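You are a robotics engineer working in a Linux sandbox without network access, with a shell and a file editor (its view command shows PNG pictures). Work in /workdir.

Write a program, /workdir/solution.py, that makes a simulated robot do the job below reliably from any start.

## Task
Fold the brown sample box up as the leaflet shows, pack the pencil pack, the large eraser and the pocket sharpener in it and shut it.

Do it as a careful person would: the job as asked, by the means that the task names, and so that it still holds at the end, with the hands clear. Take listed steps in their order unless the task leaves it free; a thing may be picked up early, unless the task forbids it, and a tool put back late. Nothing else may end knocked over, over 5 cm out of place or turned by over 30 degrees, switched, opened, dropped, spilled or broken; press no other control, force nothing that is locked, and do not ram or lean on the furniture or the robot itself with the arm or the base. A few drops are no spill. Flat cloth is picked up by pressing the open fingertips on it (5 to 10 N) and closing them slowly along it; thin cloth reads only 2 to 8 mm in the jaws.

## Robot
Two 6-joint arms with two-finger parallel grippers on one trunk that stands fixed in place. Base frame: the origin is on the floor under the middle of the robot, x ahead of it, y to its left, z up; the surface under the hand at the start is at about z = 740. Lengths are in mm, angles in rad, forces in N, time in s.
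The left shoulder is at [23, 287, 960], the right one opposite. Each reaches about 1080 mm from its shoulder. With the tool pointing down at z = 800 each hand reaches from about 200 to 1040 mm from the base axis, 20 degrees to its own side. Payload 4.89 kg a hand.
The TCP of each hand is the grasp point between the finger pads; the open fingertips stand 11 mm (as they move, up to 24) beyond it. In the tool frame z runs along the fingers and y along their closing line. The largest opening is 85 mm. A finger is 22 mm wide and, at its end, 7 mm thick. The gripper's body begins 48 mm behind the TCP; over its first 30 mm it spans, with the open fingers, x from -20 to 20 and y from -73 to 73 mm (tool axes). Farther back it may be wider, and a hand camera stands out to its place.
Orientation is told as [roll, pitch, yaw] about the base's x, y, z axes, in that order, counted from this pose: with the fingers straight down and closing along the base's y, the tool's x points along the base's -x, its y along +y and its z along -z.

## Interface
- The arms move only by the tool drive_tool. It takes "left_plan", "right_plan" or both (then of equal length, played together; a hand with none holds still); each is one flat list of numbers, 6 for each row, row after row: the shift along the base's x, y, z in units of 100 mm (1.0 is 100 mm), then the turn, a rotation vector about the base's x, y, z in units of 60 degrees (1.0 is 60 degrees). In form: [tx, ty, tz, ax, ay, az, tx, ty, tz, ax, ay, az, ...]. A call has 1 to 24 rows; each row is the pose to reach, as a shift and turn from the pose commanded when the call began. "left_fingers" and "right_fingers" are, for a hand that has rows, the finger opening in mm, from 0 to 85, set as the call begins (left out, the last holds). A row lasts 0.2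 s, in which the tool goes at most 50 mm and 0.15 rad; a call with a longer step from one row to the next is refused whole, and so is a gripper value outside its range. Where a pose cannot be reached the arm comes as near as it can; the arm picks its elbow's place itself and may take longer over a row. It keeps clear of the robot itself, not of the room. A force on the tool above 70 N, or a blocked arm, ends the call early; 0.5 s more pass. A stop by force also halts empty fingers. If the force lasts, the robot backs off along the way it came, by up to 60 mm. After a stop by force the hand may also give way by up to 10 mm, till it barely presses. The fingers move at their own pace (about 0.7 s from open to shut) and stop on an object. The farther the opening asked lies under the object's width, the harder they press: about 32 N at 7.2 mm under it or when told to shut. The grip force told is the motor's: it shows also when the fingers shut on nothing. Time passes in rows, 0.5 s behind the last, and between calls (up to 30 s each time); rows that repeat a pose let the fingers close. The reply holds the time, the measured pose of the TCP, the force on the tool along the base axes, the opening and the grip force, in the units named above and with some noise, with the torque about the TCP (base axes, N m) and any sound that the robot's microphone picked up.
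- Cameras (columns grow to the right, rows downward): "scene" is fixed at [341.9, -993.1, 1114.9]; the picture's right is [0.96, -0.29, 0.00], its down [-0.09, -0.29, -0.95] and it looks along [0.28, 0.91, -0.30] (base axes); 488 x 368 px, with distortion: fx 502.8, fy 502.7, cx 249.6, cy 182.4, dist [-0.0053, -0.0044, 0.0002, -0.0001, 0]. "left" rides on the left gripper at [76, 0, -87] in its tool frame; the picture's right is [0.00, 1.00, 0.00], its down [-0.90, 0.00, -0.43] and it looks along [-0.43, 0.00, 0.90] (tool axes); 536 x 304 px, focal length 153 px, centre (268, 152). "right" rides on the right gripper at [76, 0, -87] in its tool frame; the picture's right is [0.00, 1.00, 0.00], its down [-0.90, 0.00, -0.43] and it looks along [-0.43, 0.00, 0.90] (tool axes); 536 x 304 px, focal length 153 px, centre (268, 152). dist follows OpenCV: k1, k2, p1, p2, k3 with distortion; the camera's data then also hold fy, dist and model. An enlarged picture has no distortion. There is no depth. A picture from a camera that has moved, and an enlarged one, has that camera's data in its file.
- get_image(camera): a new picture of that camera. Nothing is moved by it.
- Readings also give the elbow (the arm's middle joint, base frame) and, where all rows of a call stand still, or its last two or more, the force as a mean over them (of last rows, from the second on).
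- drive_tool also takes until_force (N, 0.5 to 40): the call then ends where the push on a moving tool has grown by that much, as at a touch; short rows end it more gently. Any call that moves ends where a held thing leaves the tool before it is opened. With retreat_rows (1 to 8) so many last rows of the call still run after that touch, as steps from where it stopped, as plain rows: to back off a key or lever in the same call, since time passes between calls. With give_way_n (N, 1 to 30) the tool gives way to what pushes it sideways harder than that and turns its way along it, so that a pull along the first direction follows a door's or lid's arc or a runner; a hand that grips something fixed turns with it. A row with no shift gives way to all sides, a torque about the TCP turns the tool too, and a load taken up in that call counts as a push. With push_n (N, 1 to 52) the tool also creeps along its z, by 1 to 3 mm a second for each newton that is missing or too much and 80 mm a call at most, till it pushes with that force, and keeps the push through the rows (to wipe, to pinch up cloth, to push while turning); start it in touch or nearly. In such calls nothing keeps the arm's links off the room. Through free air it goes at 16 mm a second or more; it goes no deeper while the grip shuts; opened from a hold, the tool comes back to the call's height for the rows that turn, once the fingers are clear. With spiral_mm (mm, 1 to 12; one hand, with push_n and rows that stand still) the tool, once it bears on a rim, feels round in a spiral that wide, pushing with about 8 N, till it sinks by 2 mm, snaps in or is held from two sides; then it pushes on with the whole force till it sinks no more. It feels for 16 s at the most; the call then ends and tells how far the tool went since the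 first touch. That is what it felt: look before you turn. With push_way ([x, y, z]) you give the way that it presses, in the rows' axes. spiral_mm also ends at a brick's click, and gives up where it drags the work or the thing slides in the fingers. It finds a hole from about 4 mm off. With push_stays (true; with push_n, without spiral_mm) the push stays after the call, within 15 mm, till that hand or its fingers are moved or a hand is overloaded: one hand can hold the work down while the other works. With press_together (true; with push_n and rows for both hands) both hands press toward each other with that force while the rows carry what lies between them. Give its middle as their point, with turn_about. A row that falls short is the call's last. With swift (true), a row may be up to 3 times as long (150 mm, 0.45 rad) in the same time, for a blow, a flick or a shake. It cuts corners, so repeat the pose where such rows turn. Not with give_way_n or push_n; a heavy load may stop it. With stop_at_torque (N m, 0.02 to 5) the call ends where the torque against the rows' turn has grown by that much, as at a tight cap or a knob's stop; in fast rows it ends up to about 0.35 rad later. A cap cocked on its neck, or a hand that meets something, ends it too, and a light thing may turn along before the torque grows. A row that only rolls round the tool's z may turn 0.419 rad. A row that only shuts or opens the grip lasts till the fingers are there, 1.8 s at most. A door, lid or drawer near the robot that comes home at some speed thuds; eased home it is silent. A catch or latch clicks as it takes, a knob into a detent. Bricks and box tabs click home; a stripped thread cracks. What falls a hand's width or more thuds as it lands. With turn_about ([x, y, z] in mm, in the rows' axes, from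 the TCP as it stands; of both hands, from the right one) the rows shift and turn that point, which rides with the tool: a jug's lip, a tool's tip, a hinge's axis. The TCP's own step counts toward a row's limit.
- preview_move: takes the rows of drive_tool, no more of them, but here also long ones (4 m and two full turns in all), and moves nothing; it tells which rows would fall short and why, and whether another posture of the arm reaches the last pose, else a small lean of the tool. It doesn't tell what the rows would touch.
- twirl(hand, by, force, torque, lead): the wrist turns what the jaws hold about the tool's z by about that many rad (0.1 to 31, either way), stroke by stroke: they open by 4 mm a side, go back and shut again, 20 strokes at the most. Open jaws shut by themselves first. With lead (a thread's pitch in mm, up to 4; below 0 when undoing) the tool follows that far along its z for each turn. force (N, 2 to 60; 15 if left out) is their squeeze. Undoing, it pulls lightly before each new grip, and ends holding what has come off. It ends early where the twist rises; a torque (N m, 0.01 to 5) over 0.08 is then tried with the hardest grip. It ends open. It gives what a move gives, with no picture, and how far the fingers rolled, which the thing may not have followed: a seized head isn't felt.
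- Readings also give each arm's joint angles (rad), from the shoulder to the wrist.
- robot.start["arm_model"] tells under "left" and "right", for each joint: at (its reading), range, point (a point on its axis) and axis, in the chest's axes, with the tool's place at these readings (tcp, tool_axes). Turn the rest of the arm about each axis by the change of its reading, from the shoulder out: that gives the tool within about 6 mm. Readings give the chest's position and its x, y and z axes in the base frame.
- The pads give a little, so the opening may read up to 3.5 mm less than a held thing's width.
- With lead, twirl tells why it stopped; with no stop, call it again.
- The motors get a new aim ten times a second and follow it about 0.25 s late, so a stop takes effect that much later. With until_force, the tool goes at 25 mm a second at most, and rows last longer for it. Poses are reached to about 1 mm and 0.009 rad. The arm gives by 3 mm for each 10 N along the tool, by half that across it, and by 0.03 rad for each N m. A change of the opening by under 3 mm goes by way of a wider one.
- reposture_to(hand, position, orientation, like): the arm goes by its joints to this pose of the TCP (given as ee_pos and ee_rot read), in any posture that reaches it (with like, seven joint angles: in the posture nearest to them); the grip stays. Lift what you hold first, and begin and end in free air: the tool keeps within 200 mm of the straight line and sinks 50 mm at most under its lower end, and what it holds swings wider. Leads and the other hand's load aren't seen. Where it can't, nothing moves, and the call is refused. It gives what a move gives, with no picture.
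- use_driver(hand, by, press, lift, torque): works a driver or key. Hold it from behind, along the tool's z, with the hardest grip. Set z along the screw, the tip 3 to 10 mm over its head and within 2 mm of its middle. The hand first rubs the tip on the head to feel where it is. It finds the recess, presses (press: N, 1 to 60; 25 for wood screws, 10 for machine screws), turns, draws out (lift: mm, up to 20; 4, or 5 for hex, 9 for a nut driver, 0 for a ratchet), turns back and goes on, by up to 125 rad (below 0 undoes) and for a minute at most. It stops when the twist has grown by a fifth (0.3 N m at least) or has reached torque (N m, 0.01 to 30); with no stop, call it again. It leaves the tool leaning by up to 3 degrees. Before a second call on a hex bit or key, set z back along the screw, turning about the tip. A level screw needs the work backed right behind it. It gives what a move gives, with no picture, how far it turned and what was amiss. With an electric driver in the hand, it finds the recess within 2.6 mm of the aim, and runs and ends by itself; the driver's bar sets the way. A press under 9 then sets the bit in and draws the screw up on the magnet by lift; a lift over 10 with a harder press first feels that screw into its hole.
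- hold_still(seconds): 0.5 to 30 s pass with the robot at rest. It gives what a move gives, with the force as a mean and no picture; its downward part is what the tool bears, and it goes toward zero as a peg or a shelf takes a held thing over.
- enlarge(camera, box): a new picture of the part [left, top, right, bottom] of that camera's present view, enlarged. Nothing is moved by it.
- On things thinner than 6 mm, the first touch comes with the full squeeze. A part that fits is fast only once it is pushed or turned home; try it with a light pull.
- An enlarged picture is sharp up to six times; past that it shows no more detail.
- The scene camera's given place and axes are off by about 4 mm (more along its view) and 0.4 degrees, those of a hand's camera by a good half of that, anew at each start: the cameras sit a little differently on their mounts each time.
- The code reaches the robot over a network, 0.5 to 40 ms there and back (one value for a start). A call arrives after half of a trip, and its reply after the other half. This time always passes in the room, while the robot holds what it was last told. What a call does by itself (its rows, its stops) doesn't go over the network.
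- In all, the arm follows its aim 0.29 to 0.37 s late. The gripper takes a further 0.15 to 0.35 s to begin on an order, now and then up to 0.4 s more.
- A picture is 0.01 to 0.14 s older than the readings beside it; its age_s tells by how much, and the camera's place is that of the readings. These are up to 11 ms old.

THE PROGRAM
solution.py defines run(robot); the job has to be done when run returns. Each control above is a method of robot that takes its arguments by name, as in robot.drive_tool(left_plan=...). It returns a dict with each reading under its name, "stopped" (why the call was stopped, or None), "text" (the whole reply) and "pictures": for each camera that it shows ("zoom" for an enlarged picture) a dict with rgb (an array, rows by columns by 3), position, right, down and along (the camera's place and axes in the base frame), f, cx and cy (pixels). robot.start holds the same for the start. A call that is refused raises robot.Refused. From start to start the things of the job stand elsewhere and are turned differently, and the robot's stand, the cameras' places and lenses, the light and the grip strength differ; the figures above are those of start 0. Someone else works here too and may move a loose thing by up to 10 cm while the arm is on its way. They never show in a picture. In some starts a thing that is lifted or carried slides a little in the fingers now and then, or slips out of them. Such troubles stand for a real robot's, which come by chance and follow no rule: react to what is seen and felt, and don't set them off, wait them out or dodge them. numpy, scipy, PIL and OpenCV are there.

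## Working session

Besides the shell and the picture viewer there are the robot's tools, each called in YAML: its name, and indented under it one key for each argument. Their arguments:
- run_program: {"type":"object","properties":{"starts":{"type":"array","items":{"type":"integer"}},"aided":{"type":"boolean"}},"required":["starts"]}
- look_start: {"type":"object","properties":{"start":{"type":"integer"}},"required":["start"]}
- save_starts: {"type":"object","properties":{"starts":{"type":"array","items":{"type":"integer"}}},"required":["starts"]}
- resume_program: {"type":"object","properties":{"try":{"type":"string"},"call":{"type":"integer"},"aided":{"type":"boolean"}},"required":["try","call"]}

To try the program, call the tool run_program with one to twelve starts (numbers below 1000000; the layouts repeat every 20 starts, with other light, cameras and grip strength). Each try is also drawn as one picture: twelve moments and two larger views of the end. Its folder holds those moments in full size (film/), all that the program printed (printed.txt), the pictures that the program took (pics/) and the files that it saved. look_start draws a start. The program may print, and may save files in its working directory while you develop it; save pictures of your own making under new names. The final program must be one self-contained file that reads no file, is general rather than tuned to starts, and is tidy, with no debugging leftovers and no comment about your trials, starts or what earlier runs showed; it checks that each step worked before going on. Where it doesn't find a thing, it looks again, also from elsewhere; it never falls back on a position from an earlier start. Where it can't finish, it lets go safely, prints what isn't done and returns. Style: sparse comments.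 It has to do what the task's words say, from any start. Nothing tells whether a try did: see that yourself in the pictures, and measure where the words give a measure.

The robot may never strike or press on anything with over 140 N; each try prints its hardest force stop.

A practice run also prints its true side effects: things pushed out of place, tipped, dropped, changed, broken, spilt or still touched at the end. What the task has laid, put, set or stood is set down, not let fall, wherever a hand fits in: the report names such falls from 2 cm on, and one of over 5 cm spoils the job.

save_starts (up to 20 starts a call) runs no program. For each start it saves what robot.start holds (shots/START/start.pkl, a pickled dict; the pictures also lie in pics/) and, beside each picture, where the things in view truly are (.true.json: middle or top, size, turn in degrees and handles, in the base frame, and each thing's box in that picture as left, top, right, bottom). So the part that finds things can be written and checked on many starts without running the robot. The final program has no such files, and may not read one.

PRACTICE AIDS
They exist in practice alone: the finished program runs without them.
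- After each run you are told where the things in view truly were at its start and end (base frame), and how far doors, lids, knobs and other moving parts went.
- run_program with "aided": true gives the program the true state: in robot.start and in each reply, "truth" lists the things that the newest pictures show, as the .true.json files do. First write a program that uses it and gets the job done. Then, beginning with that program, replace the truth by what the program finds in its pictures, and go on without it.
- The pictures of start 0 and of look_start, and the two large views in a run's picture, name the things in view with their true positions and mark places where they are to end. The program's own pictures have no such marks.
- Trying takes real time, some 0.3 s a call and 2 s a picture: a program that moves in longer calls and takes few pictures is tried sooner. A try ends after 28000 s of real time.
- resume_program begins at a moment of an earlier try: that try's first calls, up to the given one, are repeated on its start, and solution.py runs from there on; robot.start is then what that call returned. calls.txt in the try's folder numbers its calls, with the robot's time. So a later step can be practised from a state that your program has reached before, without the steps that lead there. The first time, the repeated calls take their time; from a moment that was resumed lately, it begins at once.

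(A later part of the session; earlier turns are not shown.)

```bash
cd /workdir; ls; ls dev; wc -l dev/m?.py dev/dbg.py; cat dev/B; cat dev/m0.py
```

```text
dev
pics
runs
shots
solution.py
start0
view
B
L
base.py
dbg.py
e1.py
e10.py
e11.py
e12.py
e13.py
e14.py
e15.py
e16.py
e17.py
e18.py
e19.py
e2.py
e20.py
e21.py
e22.py
e23.py
e24.py
e25.py
e26.py
e27.py
e3.py
e4.py
e5.py
e6.py
e7.py
e8.py
e9.py
ed.py
m0.py
m1.py
m2.py
m3.py
m4.py
m5.py
steps.py
summ.py
t1.py
t2.py
t3.py
t4.py
t5.py
vw.py
x.py
  150 dev/m0.py
  197 dev/m1.py
   87 dev/m2.py
  120 dev/m3.py
  403 dev/m4.py
  195 dev/m5.py
   95 dev/dbg.py
 1247 total
#!/usr/bin/env python3
"""B [upto] | B run step [upto] | B final"""
import sys,glob,pickle
src=''.join(open(f'/workdir/dev/m{i}.py').read() for i in range(6)); a=sys.argv[1:]
if a!=['final']:
    state,frm,upto=None,0,99
    if len(a)==1: upto=int(a[0])
    if len(a)>=2:
        d=glob.glob(f'/workdir/runs/{a[0]}*')[0]; frm=int(a[1]); state=open(f'{d}/state{frm}.pkl','rb').read(); upto=int(a[2]) if len(a)>2 else 99
        print(d,'call',pickle.loads(state)['call'])
    src+=open('/workdir/dev/dbg.py').read()+f'\nFROM,UPTO,STATE={frm},{upto},{state!r}\n'
compile(src,'s','exec'); open('/workdir/solution.py','w').write(src)
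"""Folds the sample box as its leaflet shows, packs three things in it and shuts it."""
import cv2
import numpy as np
from scipy.optimize import least_squares
from scipy.spatial.transform import Rotation

TABLE = 740.0
CARD = 2.8
LEFT, RIGHT = 'left', 'right'
HANDS = (LEFT, RIGHT)
UP = np.array([0.0, 0.0, 1.0])
LEVEL = np.eye(3)
TOOL_DOWN = np.diag([-1.0, 1.0, -1.0])


class Stuck(Exception):
    pass


# ---------------------------------------------------------------- geometry

def vec(*parts):
    return np.array(parts, float)


def cos_sin(degrees):
    return np.cos(np.radians(degrees)), np.sin(np.radians(degrees))


def turn(axis, degrees=None):
    """Rotation about a unit axis, or by a rotation vector if no angle is given."""
    scale = 1.0 if degrees is None else np.radians(degrees)
    return Rotation.from_rotvec(np.asarray(axis, float) * scale).as_matrix()


def rot_x(degrees):
    return turn((1, 0, 0), degrees)


def rot_y(degrees):
    return turn((0, 1, 0), degrees)


def rot_z(degrees):
    return turn((0, 0, 1), degrees)


def rotation_vector(matrix):
    return Rotation.from_matrix(matrix).as_rotvec()


def wrap(degrees, period=360):
    return (degrees + period / 2) % period - period / 2


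def tip_reach(opening):
    """How far the fingertips stand beyond the TCP."""
    return np.sqrt(57.5 ** 2 - max(opening / 2 - 5.5, 0) ** 2) - 33.3


class Frame:
    """A place on the table. The box's has x along its length and y toward the lid."""

    def __init__(self, x, y, yaw):
        self.x, self.y, self.yaw = x, y, yaw
        self.origin = vec(x, y, TABLE)
        self.axes = rot_z(yaw)

    def to_base(self, points):
        return self.origin + np.asarray(points, float) @ self.axes.T

    def from_base(self, points):
        return (np.asarray(points, float) - self.origin) @ self.axes

    def tip(self, point, tilt=LEVEL, corner=(0, 0)):
        """Tool pose that puts the shut fingers' tip, or a corner of it, at the point."""
        tool = self.axes @ tilt @ TOOL_DOWN
        return self.to_base(point) - tool @ vec(*corner, 24), tool

    def tip_of(self, pose, corner=(0, 0)):
        return self.from_base(pose[0] + pose[1] @ vec(*corner, 24))


# ---------------------------------------------------------------- the card

SIDE_X, SIDE_Y, SIDE_WIDTH = 114.0, 78.3, 47.3
WALL_Y, WALL, RIM, INNER = 81.6, 48.0, 6.9, 44.5
LID, LID_X, FLAP = 153.0, 109.5, 39.1
LID_Y = WALL_Y + WALL
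FLAP_Y = LID_Y + LID
INNER_Y = -(WALL_Y + WALL + RIM)


def strip(y0, x0, y1, x1=None):
    x1 = x0 if x1 is None else x1
    return [(-x0, y0), (x0, y0), (x1, y1), (-x1, y1)]


def card_panels():
    """name: (parent, a point on the crease, the way out from it, convex outline when flat)"""
    panels = {
        'floor': (None, (0, 0), (0, 1), strip(-WALL_Y, SIDE_X, WALL_Y)),
        'front': ('floor', (0, -WALL_Y), (0, -1), strip(-WALL_Y, 115, -LID_Y)),
        'rim': ('front', (0, -LID_Y), (0, -1), strip(-LID_Y, 110.5, INNER_Y)),
        'inner': ('rim', (0, INNER_Y), (0, -1), strip(INNER_Y, 110.5, -181, 107.7)),
        'back': ('floor', (0, WALL_Y), (0, 1), strip(WALL_Y, 113.5, LID_Y)),
        'lid': ('back', (0, LID_Y), (0, 1), strip(LID_Y, LID_X, FLAP_Y)),
        'flap': ('lid', (0, FLAP_Y), (0, 1), strip(FLAP_Y, 104.5, FLAP_Y + FLAP, 92.5))}
    for sx in (-1, 1):
        side = [(SIDE_X, -SIDE_Y), (161.4, -SIDE_Y), (161.4, SIDE_Y), (SIDE_X, SIDE_Y)]
        wing = [(LID_X, 136), (118, 137.3), (125, 142), (132.5, 150), (140.5, 163),
                (148.7, 179.5), (148.7, 260), (LID_X, 275)]
        tab = [(45, -181), (80, -181), (78, -184), (47, -184)]
        parts = [(('side', sx), 'floor', (SIDE_X, 0), (1, 0), side),
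                 (('wing', sx), 'lid', (LID_X, 0), (1, 0), wing),
                 (('tab', sx), 'inner', (0, -181), (0, -1), tab)]
        for sy, cut, end in ((-1, 117.5, 136.7), (1, 113.5, 133)):
            ear = [(116.8, SIDE_Y), (159.3, SIDE_Y), (159.3, cut), (149.4, end), (116.8, end)]
            parts.append((('ear', sx, sy), ('side', sx), (0, sy * SIDE_Y), (0, sy),
                          [(x, sy * y) for x, y in ear]))
        for name, parent, crease, out, outline in parts:
            panels[name] = (parent, (sx * crease[0], crease[1]), (sx * out[0], out[1]),
                            [(sx * x, y) for x, y in outline])
    return panels


PANELS = card_panels()
SLABS = [np.array([(x, y, z) for z in (0, CARD) for x, y in panel[3]]) for panel in PANELS.values()]
SLAB_STARTS = np.cumsum([0] + [len(slab) for slab in SLABS])


def card_corners(folds):
    """All panels' corners in the box's frame. With folds['tipped'] the box lies on its back wall."""
    placed, corners = {None: (LEVEL, np.zeros(3))}, []
    for (name, (parent, crease, out, _)), slab in zip(PANELS.items(), SLABS):
        axes, shift = placed[parent]
        angle = folds.get(name, 0)
        if parent is None and folds.get('tipped'):
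            angle, crease, out = folds.get('back', 0), (0, WALL_Y), (0, -1)
        if angle:
            fold, pivot = turn((out[1], -out[0], 0), angle), vec(*crease, CARD / 2)
            axes, shift = axes @ fold, shift + axes @ (pivot - fold @ pivot)
        placed[name] = axes, shift
        corners.append(slab @ axes.T + shift)
    return np.vstack(corners)


def slabs_of(corners):
    return np.split(corners, SLAB_STARTS[1:-1])
```

```bash
cd /workdir; cat dev/m3.py; cat dev/m4.py
```

```text
# ---------------------------------------------------------------- moving the arms

def other(hand):
    return LEFT if hand == RIGHT else RIGHT


class Arms:
    """Drives the hands through poses (position, axes) given in the base frame."""

    def __init__(self, robot):
        self.robot, self.reading, self.clicks = robot, robot.start, 0
        self.aim = {hand: self.pose(hand) for hand in HANDS}

    def pose(self, hand):
        turned = Rotation.from_euler('xyz', self.reading[hand + '_ee_rot']).as_matrix()
        return vec(*self.reading[hand + '_ee_pos']), turned @ TOOL_DOWN

    def force(self, hand):
        return vec(*self.reading[hand + '_force'])

    def load(self, hand):
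        return np.linalg.norm(self.force(hand))

    def opening(self, hand):
        return self.reading[hand + '_grip_width']

    def take(self, reading):
        self.reading = reading
        self.clicks += reading['text'].count('click')

    def rest(self, seconds):
        self.take(self.robot.hold_still(seconds=seconds))

    def rows(self, hand, poses, step):
        (place, axes), rows = self.aim[hand], []
        for to_place, to_axes in poses:
            twist = rotation_vector(to_axes @ axes.T)
            count = max(1, int(np.ceil(max(np.linalg.norm(to_place - place) / step, np.linalg.norm(twist) / 0.14))))
            rows += [(place + (to_place - place) * k / count, turn(twist * k / count) @ axes)
                     for k in range(1, count + 1)]
            place, axes = to_place, to_axes
        return rows

    def together(self, ways, fingers=None, step=40, wait=0, **options):
        """Plays each hand's poses at `step` mm a row. Returns False if the move was stopped."""
        plans = {hand: self.rows(hand, poses, step) for hand, poses in ways.items()}
        count = max(map(len, plans.values())) + wait
        plans = {hand: rows + rows[-1:] * (count - len(rows)) for hand, rows in plans.items()}
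        for first in range(0, count, 24):
            order = dict(options)
            for hand, rows in plans.items():
                place, axes = self.aim[hand]
                order[hand + '_plan'] = [float(value) for p, a in rows[first:first + 24] for value in
                                         (*(p - place) / 100, *rotation_vector(a @ axes.T) / (np.pi / 3))]
                if fingers is not None and first == 0:
                    order[hand + '_fingers'] = float(fingers)
            self.take(self.robot.drive_tool(**order))
            for hand, rows in plans.items():
                self.aim[hand] = self.aim_after(hand, rows[first:first + 24], options.get('push_way'))
            if self.reading['stopped']:
                return False
        return True

    def aim_after(self, hand, rows, push_way):
        """The pose that the robot holds as commanded; the next call's rows count from it."""
        (place, axes), (at, at_axes) = rows[-1], self.pose(hand)
        unloaded = at - 0.15 * self.force(hand)
        twist = rotation_vector(at_axes @ axes.T)
        free = self.load(hand) < 2
        if self.reading['stopped'] or (free and (np.linalg.norm(at - place) > 5 or np.linalg.norm(twist) > 0.04)):
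            return unloaded, (axes if np.linalg.norm(twist) < 0.04 else at_axes)
        if push_way is not None:
            return place + vec(*push_way) * ((unloaded - place) @ push_way), axes
        if free and at[2] > TABLE + 45:
            return place + 0.3 * (at - place), turn(0.3 * twist) @ axes
        return place, axes

    def go(self, hand, *poses, **options):
        return self.together({hand: poses or [self.aim[hand]]}, **options)

    def shift(self, hand, by, **options):
        place, axes = self.aim[hand]
        return self.go(hand, (place + by, axes), **options)

    def arrive(self, hand, *poses, **options):
        """A move through free air that has to end at its last pose."""
        place, axes = poses[-1]
        for _ in range(3):
            if not self.go(hand, *poses, **options):
                raise Stuck(f'the {hand} hand met something on its way')
            at, at_axes = self.pose(hand)
            if np.linalg.norm(at - place) < 4 and np.linalg.norm(rotation_vector(at_axes @ axes.T)) < 0.04:
                return
            poses = poses[-1:]
        raise Stuck(f'the {hand} hand cannot reach its place')

    def press(self, hand, way, newtons, stiffness=3.3, most=5.0, tries=9, until=lambda: False):
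        """Steps along the way till the hand pushes with that force."""
        for attempt in range(tries):
            force = self.force(hand)
            push = -force @ way
            if until() or (attempt and abs(push - newtons) < 0.12 * newtons + 0.5):
                return True
            relief = (force + push * way) * 0.15 if way[2] < -0.9 and push > 4 else 0
            self.shift(hand, way * np.clip((newtons - push) / stiffness, -most, most) + relief, wait=1)
        return until()

    def rise(self, hand, height):
        """Poses that go gently off whatever the hand touches, till the TCP is that high over the table."""
        place, axes = self.aim[hand]
        now, top = self.pose(hand)[0][2], TABLE + height
        off = min(now + 12, top)
        return [(vec(*place[:2], z), axes) for z in ((place[2] + off) / 2, off, top) if now < top - 15]

    def lift(self, hand, height):
        way = self.rise(hand, height)
        if way:
            self.go(hand, *way)


# ---------------------------------------------------------------- the job

CAMERA_OUT = {LEFT: rot_z(-90), RIGHT: rot_z(90)}
LOOKOUTS = {LEFT: [(0, 240, 270), (-60, 330, 300), (0, 170, 340)],
            RIGHT: [(0, -130, 270), (-60, -220, 300), (0, -70, 340)]}
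HALF_FINGER, HALF_TIP = 11.0, 6.3
OWN_SIDE = {LEFT: 1, RIGHT: -1}
EASY_REACH = 860.0
ROLL_X = -25.0


def leaning(hand, degrees):
    """Tilt of a tool that leans to its arm's side of the box, and its tip's lowest corner."""
    return rot_x(-OWN_SIDE[hand] * degrees), (0, OWN_SIDE[hand] * HALF_TIP * min(degrees / 5, 1))


def roll_point(front, rim, inner, along):
    """(y, z) of a point on the outside of the inner wall, for these three folds."""
    point, angle = vec(-WALL_Y, CARD / 2), 0
    for fold, length in ((front, WALL), (rim, RIM), (inner, along)):
        angle += fold
        cos, sin = cos_sin(angle)
        point = point + length * vec(-cos, sin)
    return point + CARD / 2 * vec(-sin, -cos)


def lid_point(back, lid, along, gap=CARD / 2):
    """(y, z) of a point on the outside of the lid, for these two folds."""
    cos, sin = cos_sin(back + lid)
    return vec(WALL_Y, CARD / 2) + WALL * vec(*cos_sin(back)) + along * vec(cos, sin) + gap * vec(sin, -cos)


class Job:
    def __init__(self, robot):
        self.robot, self.arms = robot, Arms(robot)
        self.box, self.folds, self.things = None, {}, {}
        self.firm = {'tipped'}
        self.shoulders = {hand: vec(*robot.start['chest position']) + robot.start['arm_model'][hand]['point'][0]
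                          for hand in HANDS}
        self.mounts = {hand: np.zeros(6) for hand in HANDS}
        self.tints = {hand: None for hand in HANDS}
        self.first_poses = dict(self.arms.aim)
        self.first_views = {name: self.view_of(picture, name) for name, picture in robot.start['pictures'].items()}

    # ------------------------------------------------------------ looking

    def view_of(self, picture, camera):
        view = View(picture, camera, self.mounts.get(camera, np.zeros(6)), self.tints.get(camera))
        for hand in HANDS:
            view.hide(hand_solids(self.arms.pose(hand), self.arms.opening(hand), hand == camera))
        return view

    def picture(self, camera, points=None):
        """A new view; of a hand's camera, enlarged to the points if there are any."""
        lens = self.first_views[camera]
        size = vec(*lens.shape[::-1])
        low, high = np.zeros(2), size
        if points is not None:
            (first, first_axes), (place, axes) = self.first_poses[camera], self.arms.pose(camera)
            pixels = np.clip(lens.project(first + (points - place) @ axes @ first_axes.T)[0], 0, size)
            half = size * np.clip(((pixels.max(0) - pixels.min(0) + 24) / size).max(), 0.3, 1) / 2
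            middle = np.clip((pixels.max(0) + pixels.min(0)) / 2, half, size - half)
            low, high = middle - half, middle + half
        reply = self.robot.enlarge(camera=camera, box=[int(round(v)) for v in (*low, *high)])
        return self.view_of(reply['pictures']['zoom'], camera)

    def card(self):
        return self.box.to_base(card_corners(self.folds))

    def stretch(self, hand, point):
        return np.linalg.norm((self.box.to_base(point) - self.shoulders[hand])[:2])

    def to_lookout(self, hand, spot=0):
        point = vec(*LOOKOUTS[hand][spot])
        if hand == LEFT and self.folds.get('tipped'):
            point[1] += 90
        self.arms.go(hand, *self.arms.rise(hand, 130), self.box.tip(point), wait=1)

    def look(self, hand):
        """Finds the box and its unlocked folds anew with this hand's camera and returns the view."""
        loose = [name for name in self.folds if name not in self.firm]
        for spot in range(len(LOOKOUTS[hand])):
            self.to_lookout(hand, spot)
            view = self.picture(hand, self.card())
            box, folds, share = fit_box([view], self.box, self.folds, loose)
            if share < 0.7:
                view = self.picture(hand)
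                for start in filter(None, (box, search_box([view], self.folds))):
                    box, folds, share = max((box, folds, share), fit_box([view], start, self.folds, loose),
                                            key=lambda fit: fit[2])
            if share >= 0.65 - 0.1 * spot:
                self.box, self.folds = box, folds
                return view
        raise Stuck('the box cannot be made out')

    def shows(self, view, name, least):
        """Whether the silhouette allows that this fold has at least that angle; else notes its angle."""
        angles = fold_seen(view, self.box, self.folds, name, range(0, 111, 10))
        if max(angles) < least:
            self.folds[name] = float(np.median(angles))
        return max(angles) >= least

    def find_box(self):
        """Finds the flat blank, and from two ways of holding each camera also how it sits on its hand."""
        views = list(self.first_views.values())
        for spots in ([(520, 150), (520, -150)], [(450, 380), (450, -380)], [(680, 200), (680, -200)], None):
            self.box = search_box(views, {})
            if self.box and self.calibrate():
                return
            if spots:
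                self.arms.together({hand: [Frame(*spot, 0).tip((0, 0, 330))] for hand, spot in zip(HANDS, spots)}, wait=1)
                views = [self.picture(camera) for camera in self.first_views]
        raise Stuck('the flat box is not found')

    def calibrate(self):
        poses = [{hand: [self.box.tip(LOOKOUTS[hand][0])] for hand in HANDS},
                 {hand: [self.box.tip((0, y, 270), CAMERA_OUT[hand])] for hand, y in zip(HANDS, (190, -70))}]
        for hand in HANDS:
            self.arms.lift(hand, 250)
        views = []
        for ways in poses:
            self.arms.together(ways, fingers=85, wait=1)
            views += [self.picture(hand) for hand in HANDS]
        box, _, share = fit_box(views, self.box, {}, calibrate=HANDS)
        if share < 0.85:
            return False
        self.box = box
        for view in views[:2]:
            self.mounts[view.camera], self.tints[view.camera] = view.mount, view.tint
        for name in THINGS:
            found = (find_block(view, name, box.origin, 800) for view in views + list(self.first_views.values()))
            self.things[name] = next(filter(None, found), None)
        self.arms.together(poses[0], fingers=0)
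        return True

    # ------------------------------------------------------------ holding and creasing

    def pin(self, hand, point, lean, newtons, slack=12.0):
        """Holds the card down at a point, and has the other hand look where the box now is."""
        arms, point, (tilt, corner) = self.arms, vec(*point), leaning(hand, lean)
        for _ in range(4):
            arms.arrive(hand, self.box.tip(point + 110 * UP, tilt, corner), self.box.tip(point + 55 * UP, tilt, corner))
            arms.go(hand, self.box.tip(point - 8 * UP, tilt, corner), step=5, until_force=6)
            down = self.box.tip_of(arms.pose(hand), corner)[2] < point[2] + 9
            if down:
                arms.press(hand, -UP, newtons)
                self.folds['tipped'] = point[1] > WALL_Y
            else:
                arms.lift(hand, 150)
            self.look(other(hand))
            miss = self.box.tip_of(arms.pose(hand), corner) - point
            if down and abs(miss[1]) < slack and abs(miss[0]) < 12:
                return
            self.unpin(hand)
        raise Stuck('the box cannot be held down')

    def unpin(self, hand):
        if self.folds.pop('tipped', False):
            self.arms.shift(hand, 40 * UP, step=4)
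        self.arms.lift(hand, 130)

    def raise_edge(self, hand, crease, out, width, newtons=15, dwell=0):
        """Lifts a flat panel to 55 degrees by pushing on its edge with the flank of the shut fingers.

        Returns the function that places that flank out from and over the crease."""
        arms, out = self.arms, vec(*out, 0)
        tilt, corner = CAMERA_OUT[hand], (0, 0)
        if out[0]:
            beyond = self.stretch(hand, vec(*crease, 0) + out * (width + 15)) - EASY_REACH
            tilt, corner = leaning(hand, np.clip(0.5 * beyond, 0, 30))

        def flank(distance, height):
            return self.box.tip(vec(*crease, height) + out * (distance + HALF_FINGER), tilt, corner)

        for attempt in range(4):
            arms.arrive(hand, flank(width - 10, 90), flank(width - 10, 30))
            arms.go(hand, flank(width - 10, 7), flank(width + 4, 7), step=8)
            arms.go(hand, flank(width + 4, 2), flank(width + 4, -1), wait=1)
            for _ in range(3):
                height = self.box.tip_of(arms.pose(hand), corner)[2]
                if -0.6 < height < 0.35:
                    break
                arms.shift(hand, -UP * np.clip(height + 0.3 * (height > 0), -2, 2), wait=1)
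            inward = -self.box.axes @ out
            arms.shift(hand, 5 * inward, step=2, wait=1)
            if arms.press(hand, inward, newtons + 2 * attempt, stiffness=4.5, most=2.5):
                slid = (self.box.tip_of(arms.pose(hand))[:2] - crease) @ out[:2] - HALF_FINGER - width
                self.box = Frame(*(self.box.origin - inward * np.clip(slid, -6, 6))[:2], self.box.yaw)
                (place, axes), radius = arms.aim[hand], width - 0.13 * newtons
                arc = [(place + radius * (inward * (1 - cos) + UP * sin), axes)
                       for cos, sin in map(cos_sin, np.linspace(0, 55, 10)[1:])]
                arms.go(hand, *arc, wait=dwell)
                if arms.load(hand) > 2.5:
                    arms.go(hand, flank(width + 2, 0.8 * width), flank(width + 2, 4), step=15)
                    return flank
            arms.shift(hand, 8 * UP - 3 * inward)
            self.look(hand)
        raise Stuck('a panel keeps slipping off the fingers')

    def overfold(self, hand, flank, width, angle, radius, seconds):
        """Pushes a raised panel past upright and keeps it there, since the crease springs back."""
        way = [flank(width * cos + CARD / 2 * sin, max(4, width * sin - 14))
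               for cos, sin in map(cos_sin, range(10, 56, 9))]
        way += [flank(12, 0.82 * width - 14), flank(CARD / 2, 0.9 * radius)]
        way += [flank(radius * cos + CARD / 2 * sin, radius * sin + CARD / 2 * (1 - cos))
                for cos, sin in map(cos_sin, np.linspace(105, angle, 4))]
        self.arms.go(hand, *way, step=15)
        self.arms.rest(seconds)
        self.arms.go(hand, flank(0, radius + 5), flank(22, radius + 5), flank(22, 90), step=20)

    def fold_until(self, hand, name, rests_at, least, fold):
        for _ in range(3):
            fold()
            self.folds[name] = rests_at
            if self.shows(self.look(hand), name, least):
                return
        raise Stuck(f'the fold {name} does not stay')

    # ------------------------------------------------------------ the leaflet's steps

    def side_hand(self):
        return min(HANDS, key=lambda hand: self.stretch(hand, (175, 15 * OWN_SIDE[hand], 0)))

    def fold_sides(self):
        hand = self.side_hand()
        own = OWN_SIDE[hand]
        self.pin(other(hand), (0, -20 * own, CARD), 35, 35)
        for sx, angle in ((1, 156), (-1, 152)):
            def fold():
                self.arms.go(hand, self.box.tip((115 * sx, 130 * own, 130)))
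                flank = self.raise_edge(hand, (SIDE_X * sx, 15 * own), (sx, 0), SIDE_WIDTH)
                self.overfold(hand, flank, SIDE_WIDTH, angle, 34, 6)
                self.arms.go(hand, self.box.tip((115 * sx, 130 * own, 130)))
                self.folds.update({('ear', sx, sy): -8 for sy in (-1, 1)})
            self.fold_until(hand, ('side', sx), 84, 70, fold)

    def fold_ear(self, hand, sx):
        arms, sy = self.arms, OWN_SIDE[hand]
        tilt, corner = leaning(hand, np.clip(0.5 * (self.stretch(hand, (152 * sx, 116 * sy, 0)) - EASY_REACH - 30), 0, 15))

        def behind(angle, height=18, x=116):
            cos, sin = cos_sin(angle)
            gap = CARD / 2 + HALF_FINGER * abs(cos) + 7.5 * sin
            return self.box.tip((sx * (x - 38 * sin + gap * cos), sy * (SIDE_Y + 38 * cos + gap * sin), height), tilt)

        def fold():
            arms.arrive(hand, behind(0, 110, 125), behind(0, 70, 141))
            arms.go(hand, behind(0, 18, 141), *map(behind, np.linspace(0, 160, 12)), step=15)
            arms.rest(4)
            arms.go(hand, *map(behind, np.linspace(160, 75, 5)), behind(75, 90), step=25)
            self.folds['side', sx] = 80
            if ('ear', sx, -sy) in self.firm:
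                # Folding the ears drags their side outward; the front wall needs it upright.
                above, outside, against = (self.box.tip((x * sx, 45 * sy, z), tilt)
                                           for x, z in ((146, 70), (146, 25), (125, 25)))
                arms.go(hand, self.box.tip((140 * sx, 90 * sy, 90), tilt), above)
                arms.go(hand, outside, against, step=15, wait=5)
                arms.go(hand, outside, above, self.box.tip((115 * sx, 110 * sy, 110)))
                self.folds['side', sx] = 85
        self.fold_until(hand, ('ear', sx, sy), 91, 60, fold)
        self.firm.add(('ear', sx, sy))

    def fold_ears(self):
        hand = max(HANDS, key=lambda hand: self.arms.pose(hand)[0][2])
        for sx in (-1, 1):
            self.fold_ear(hand, sx)
        self.unpin(other(hand))
        self.to_lookout(other(hand))
        self.pin(hand, (0, 40 * OWN_SIDE[hand], CARD), 35, 25)
        for sx in (-1, 1):
            self.fold_ear(other(hand), sx)
        self.unpin(hand)
        self.to_lookout(hand)

    def fold_front(self):
        """Creases the inner wall, stands the front wall up, rolls the inner wall over and locks it."""
        arms = self.arms

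        def finger(y, z, lean=0, corner=1):
            return self.box.tip((ROLL_X, y, z), rot_x(-lean) @ CAMERA_OUT[RIGHT], (-HALF_FINGER * corner, 0))

        # With the wall's top strip held, the inner wall's crease gives first and stays the weakest.
        self.pin(LEFT, (ROLL_X, -133, CARD), 48, 35, slack=2.5)
        arms.go(RIGHT, finger(-210, 150))
        self.raise_edge(RIGHT, (ROLL_X, INNER_Y), (0, -1), INNER, dwell=10)
        self.folds['inner'] = 20
        arms.go(RIGHT, finger(-186, 60), finger(-210, 150))
        self.unpin(LEFT)
        self.pin(LEFT, (ROLL_X, 58, CARD), 40, 32)

        arms.arrive(RIGHT, finger(-175, 130), finger(-172, 45))
        arms.go(RIGHT, finger(-184, 25), finger(-184, 4), step=8)
        way = []
        for folds in ((0, 3, 25), (0, 8, 36), (10, 11, 42), (24, 12, 44), (34, 12, 44)):
            y, z = roll_point(*folds, INNER)
            way.append(finger(y + 1, max(3, z - 14)))
        arms.go(RIGHT, *way, step=8)
        if arms.load(RIGHT) < 1.5:
            raise Stuck('the front wall does not rise')
        for *folds, along, lean, corner, deeper in (
                (50, 12, 42, 36, 0, 1, 0), (68, 12, 42, 40, 0, 1, 0), (84, 11, 42, 42, 0, 1, 0),
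                (86, 11, 60, 39, 10, 1, 1), (84, 11, 80, 36, 22, 1, 1.5), (83, 12, 98, 36, 32, 1, 2),
                (85, 22, 105, 36, 38, 1, 2), (87, 38, 102, 24, 35, -1, 3), (88, 50, 102, 32, 28, -1, 2),
                (89, 58, 103, 40, 20, -1, 1)):
            y, z = roll_point(*folds, along)
            if not arms.go(RIGHT, finger(y, z - deeper, lean, corner), step=8) or arms.load(RIGHT) > 35:
                raise Stuck('the inner wall jams')
        for inward in range(3, 22, 3):
            arms.go(RIGHT, finger(y - inward, z - 1 + inward / 15, 20, -1), wait=1)
        arms.go(RIGHT, finger(-75, 14, 12, -1), finger(-76, 9, 6, -1), step=3, wait=1)
        arms.press(RIGHT, self.box.axes @ vec(0, -1, 0), 10, stiffness=3, most=2.5)
        arms.shift(RIGHT, -5 * UP, step=2, wait=1)
        arms.press(RIGHT, -UP, 22, most=4)
        self.lock_tabs()
        self.folds.update({'front': 90, 'rim': 85, 'inner': 95, ('side', -1): 89, ('side', 1): 89})
        self.firm.update(self.folds)
        if not self.shows(self.look(RIGHT), 'front', 80):
            raise Stuck('the front wall does not stay locked')

    def lock_tabs(self):
        """While the right hand keeps the inner wall in, the left presses the wall's top till it clicks."""
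        arms = self.arms

        def presser(y, z):
            return self.box.tip((ROLL_X + 110, y, z), rot_x(-30) @ CAMERA_OUT[LEFT])

        self.unpin(LEFT)
        way = [self.box.tip((40, 90, 130), rot_x(-35) @ rot_z(-45)), presser(20, 115), presser(-76, 90), presser(-76, 72)]
        arms.arrive(LEFT, *way)
        clicks = arms.clicks
        arms.go(LEFT, presser(-76, 45), step=5, until_force=10)
        for newtons in (42, 55):
            arms.press(LEFT, -UP, newtons, most=3, tries=14, until=lambda: arms.clicks > clicks)
            if arms.clicks > clicks:
                break
            arms.shift(RIGHT, self.box.axes @ vec(0, -2, 0), wait=2)
        else:
            raise Stuck('the tabs do not click into their slots')
        arms.press(LEFT, -UP, 35, most=4)
        arms.shift(RIGHT, self.box.axes @ vec(0, 6, 12), step=6)
        arms.go(LEFT, *way[:0:-1])
        arms.shift(RIGHT, self.box.axes @ vec(0, 4, 80), step=15)
        self.to_lookout(LEFT)

    def fold_back(self):
        """Creases the back wall by holding it down and tipping the tray up over it."""
        arms, reach, height = self.arms, 2 * WALL_Y + CARD / 2, 19

        def on_wall(angle, off=0.0):
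            cos, sin = cos_sin(angle)
            point = (0, WALL_Y - (reach + off) * cos + height * sin, CARD / 2 + (reach + off) * sin + height * cos)
            return self.box.tip(point, CAMERA_OUT[RIGHT], (-HALF_FINGER, 0))

        def swing(angles):
            for start, end in zip(angles, angles[1:]):
                cos, sin = cos_sin((start + end) / 2)
                arms.shift(RIGHT, on_wall(end)[0] - on_wall(start)[0], step=6, push_n=9,
                           push_way=list(self.box.axes @ vec(0, cos, -sin)))
                if np.linalg.norm(arms.pose(RIGHT)[0] - on_wall(end)[0]) > 14:
                    return False
            return True

        self.pin(LEFT, (0, 118, CARD), 45, 30, slack=8)
        for _ in range(3):
            start = self.folds.get('back', 0)
            place, axes = on_wall(start, 10)
            arms.arrive(RIGHT, (place + 90 * UP, axes), (place + 45 * UP, axes))
            arms.go(RIGHT, (place, axes), on_wall(start), step=10)
            arms.press(RIGHT, (on_wall(start)[0] - place) / 10, 9, stiffness=4.5, most=2.5)
            tipped = swing([start] + [angle for angle in (4, 10, 18, 28, 38, 48, 58, 68, 78, 88) if angle > start])
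            if tipped:
                arms.rest(6)
                swing([88, 76, 64, 52, 40, 28, 17, 7])
            arms.shift(RIGHT, self.box.axes @ vec(0, -25, 8), step=10)
            self.folds['back'] = 14
            self.look(RIGHT)
            if tipped:
                self.unpin(LEFT)
                self.look(LEFT)
                return
        raise Stuck('the back wall does not fold')

    def fold_lid(self):
        self.arms.go(LEFT, self.box.tip((0, 330, 270)))
        self.pin(RIGHT, (0, 187, CARD), 38, 35, slack=10)
        for sx in (1, -1):
            def fold():
                self.arms.go(LEFT, self.box.tip((110 * sx, 290, 150)))
                flank = self.raise_edge(LEFT, (LID_X * sx, 210), (sx, 0), FLAP)
                self.overfold(LEFT, flank, FLAP, 158, 28, 6)
                self.arms.go(LEFT, self.box.tip((110 * sx, 290, 150)))
            self.fold_until(LEFT, ('wing', sx), 91, 80, fold)

        def fold_flap():
            # The flap stays springy: its push against the front wall is what keeps the lid shut.
            flank = self.raise_edge(LEFT, (0, FLAP_Y), (0, 1), FLAP, newtons=18)
            self.overfold(LEFT, flank, FLAP, 106, 28, 3)
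        self.fold_until(LEFT, 'flap', 56, 40, fold_flap)
        self.unpin(RIGHT)
        self.to_lookout(RIGHT)
        self.look(LEFT)
```

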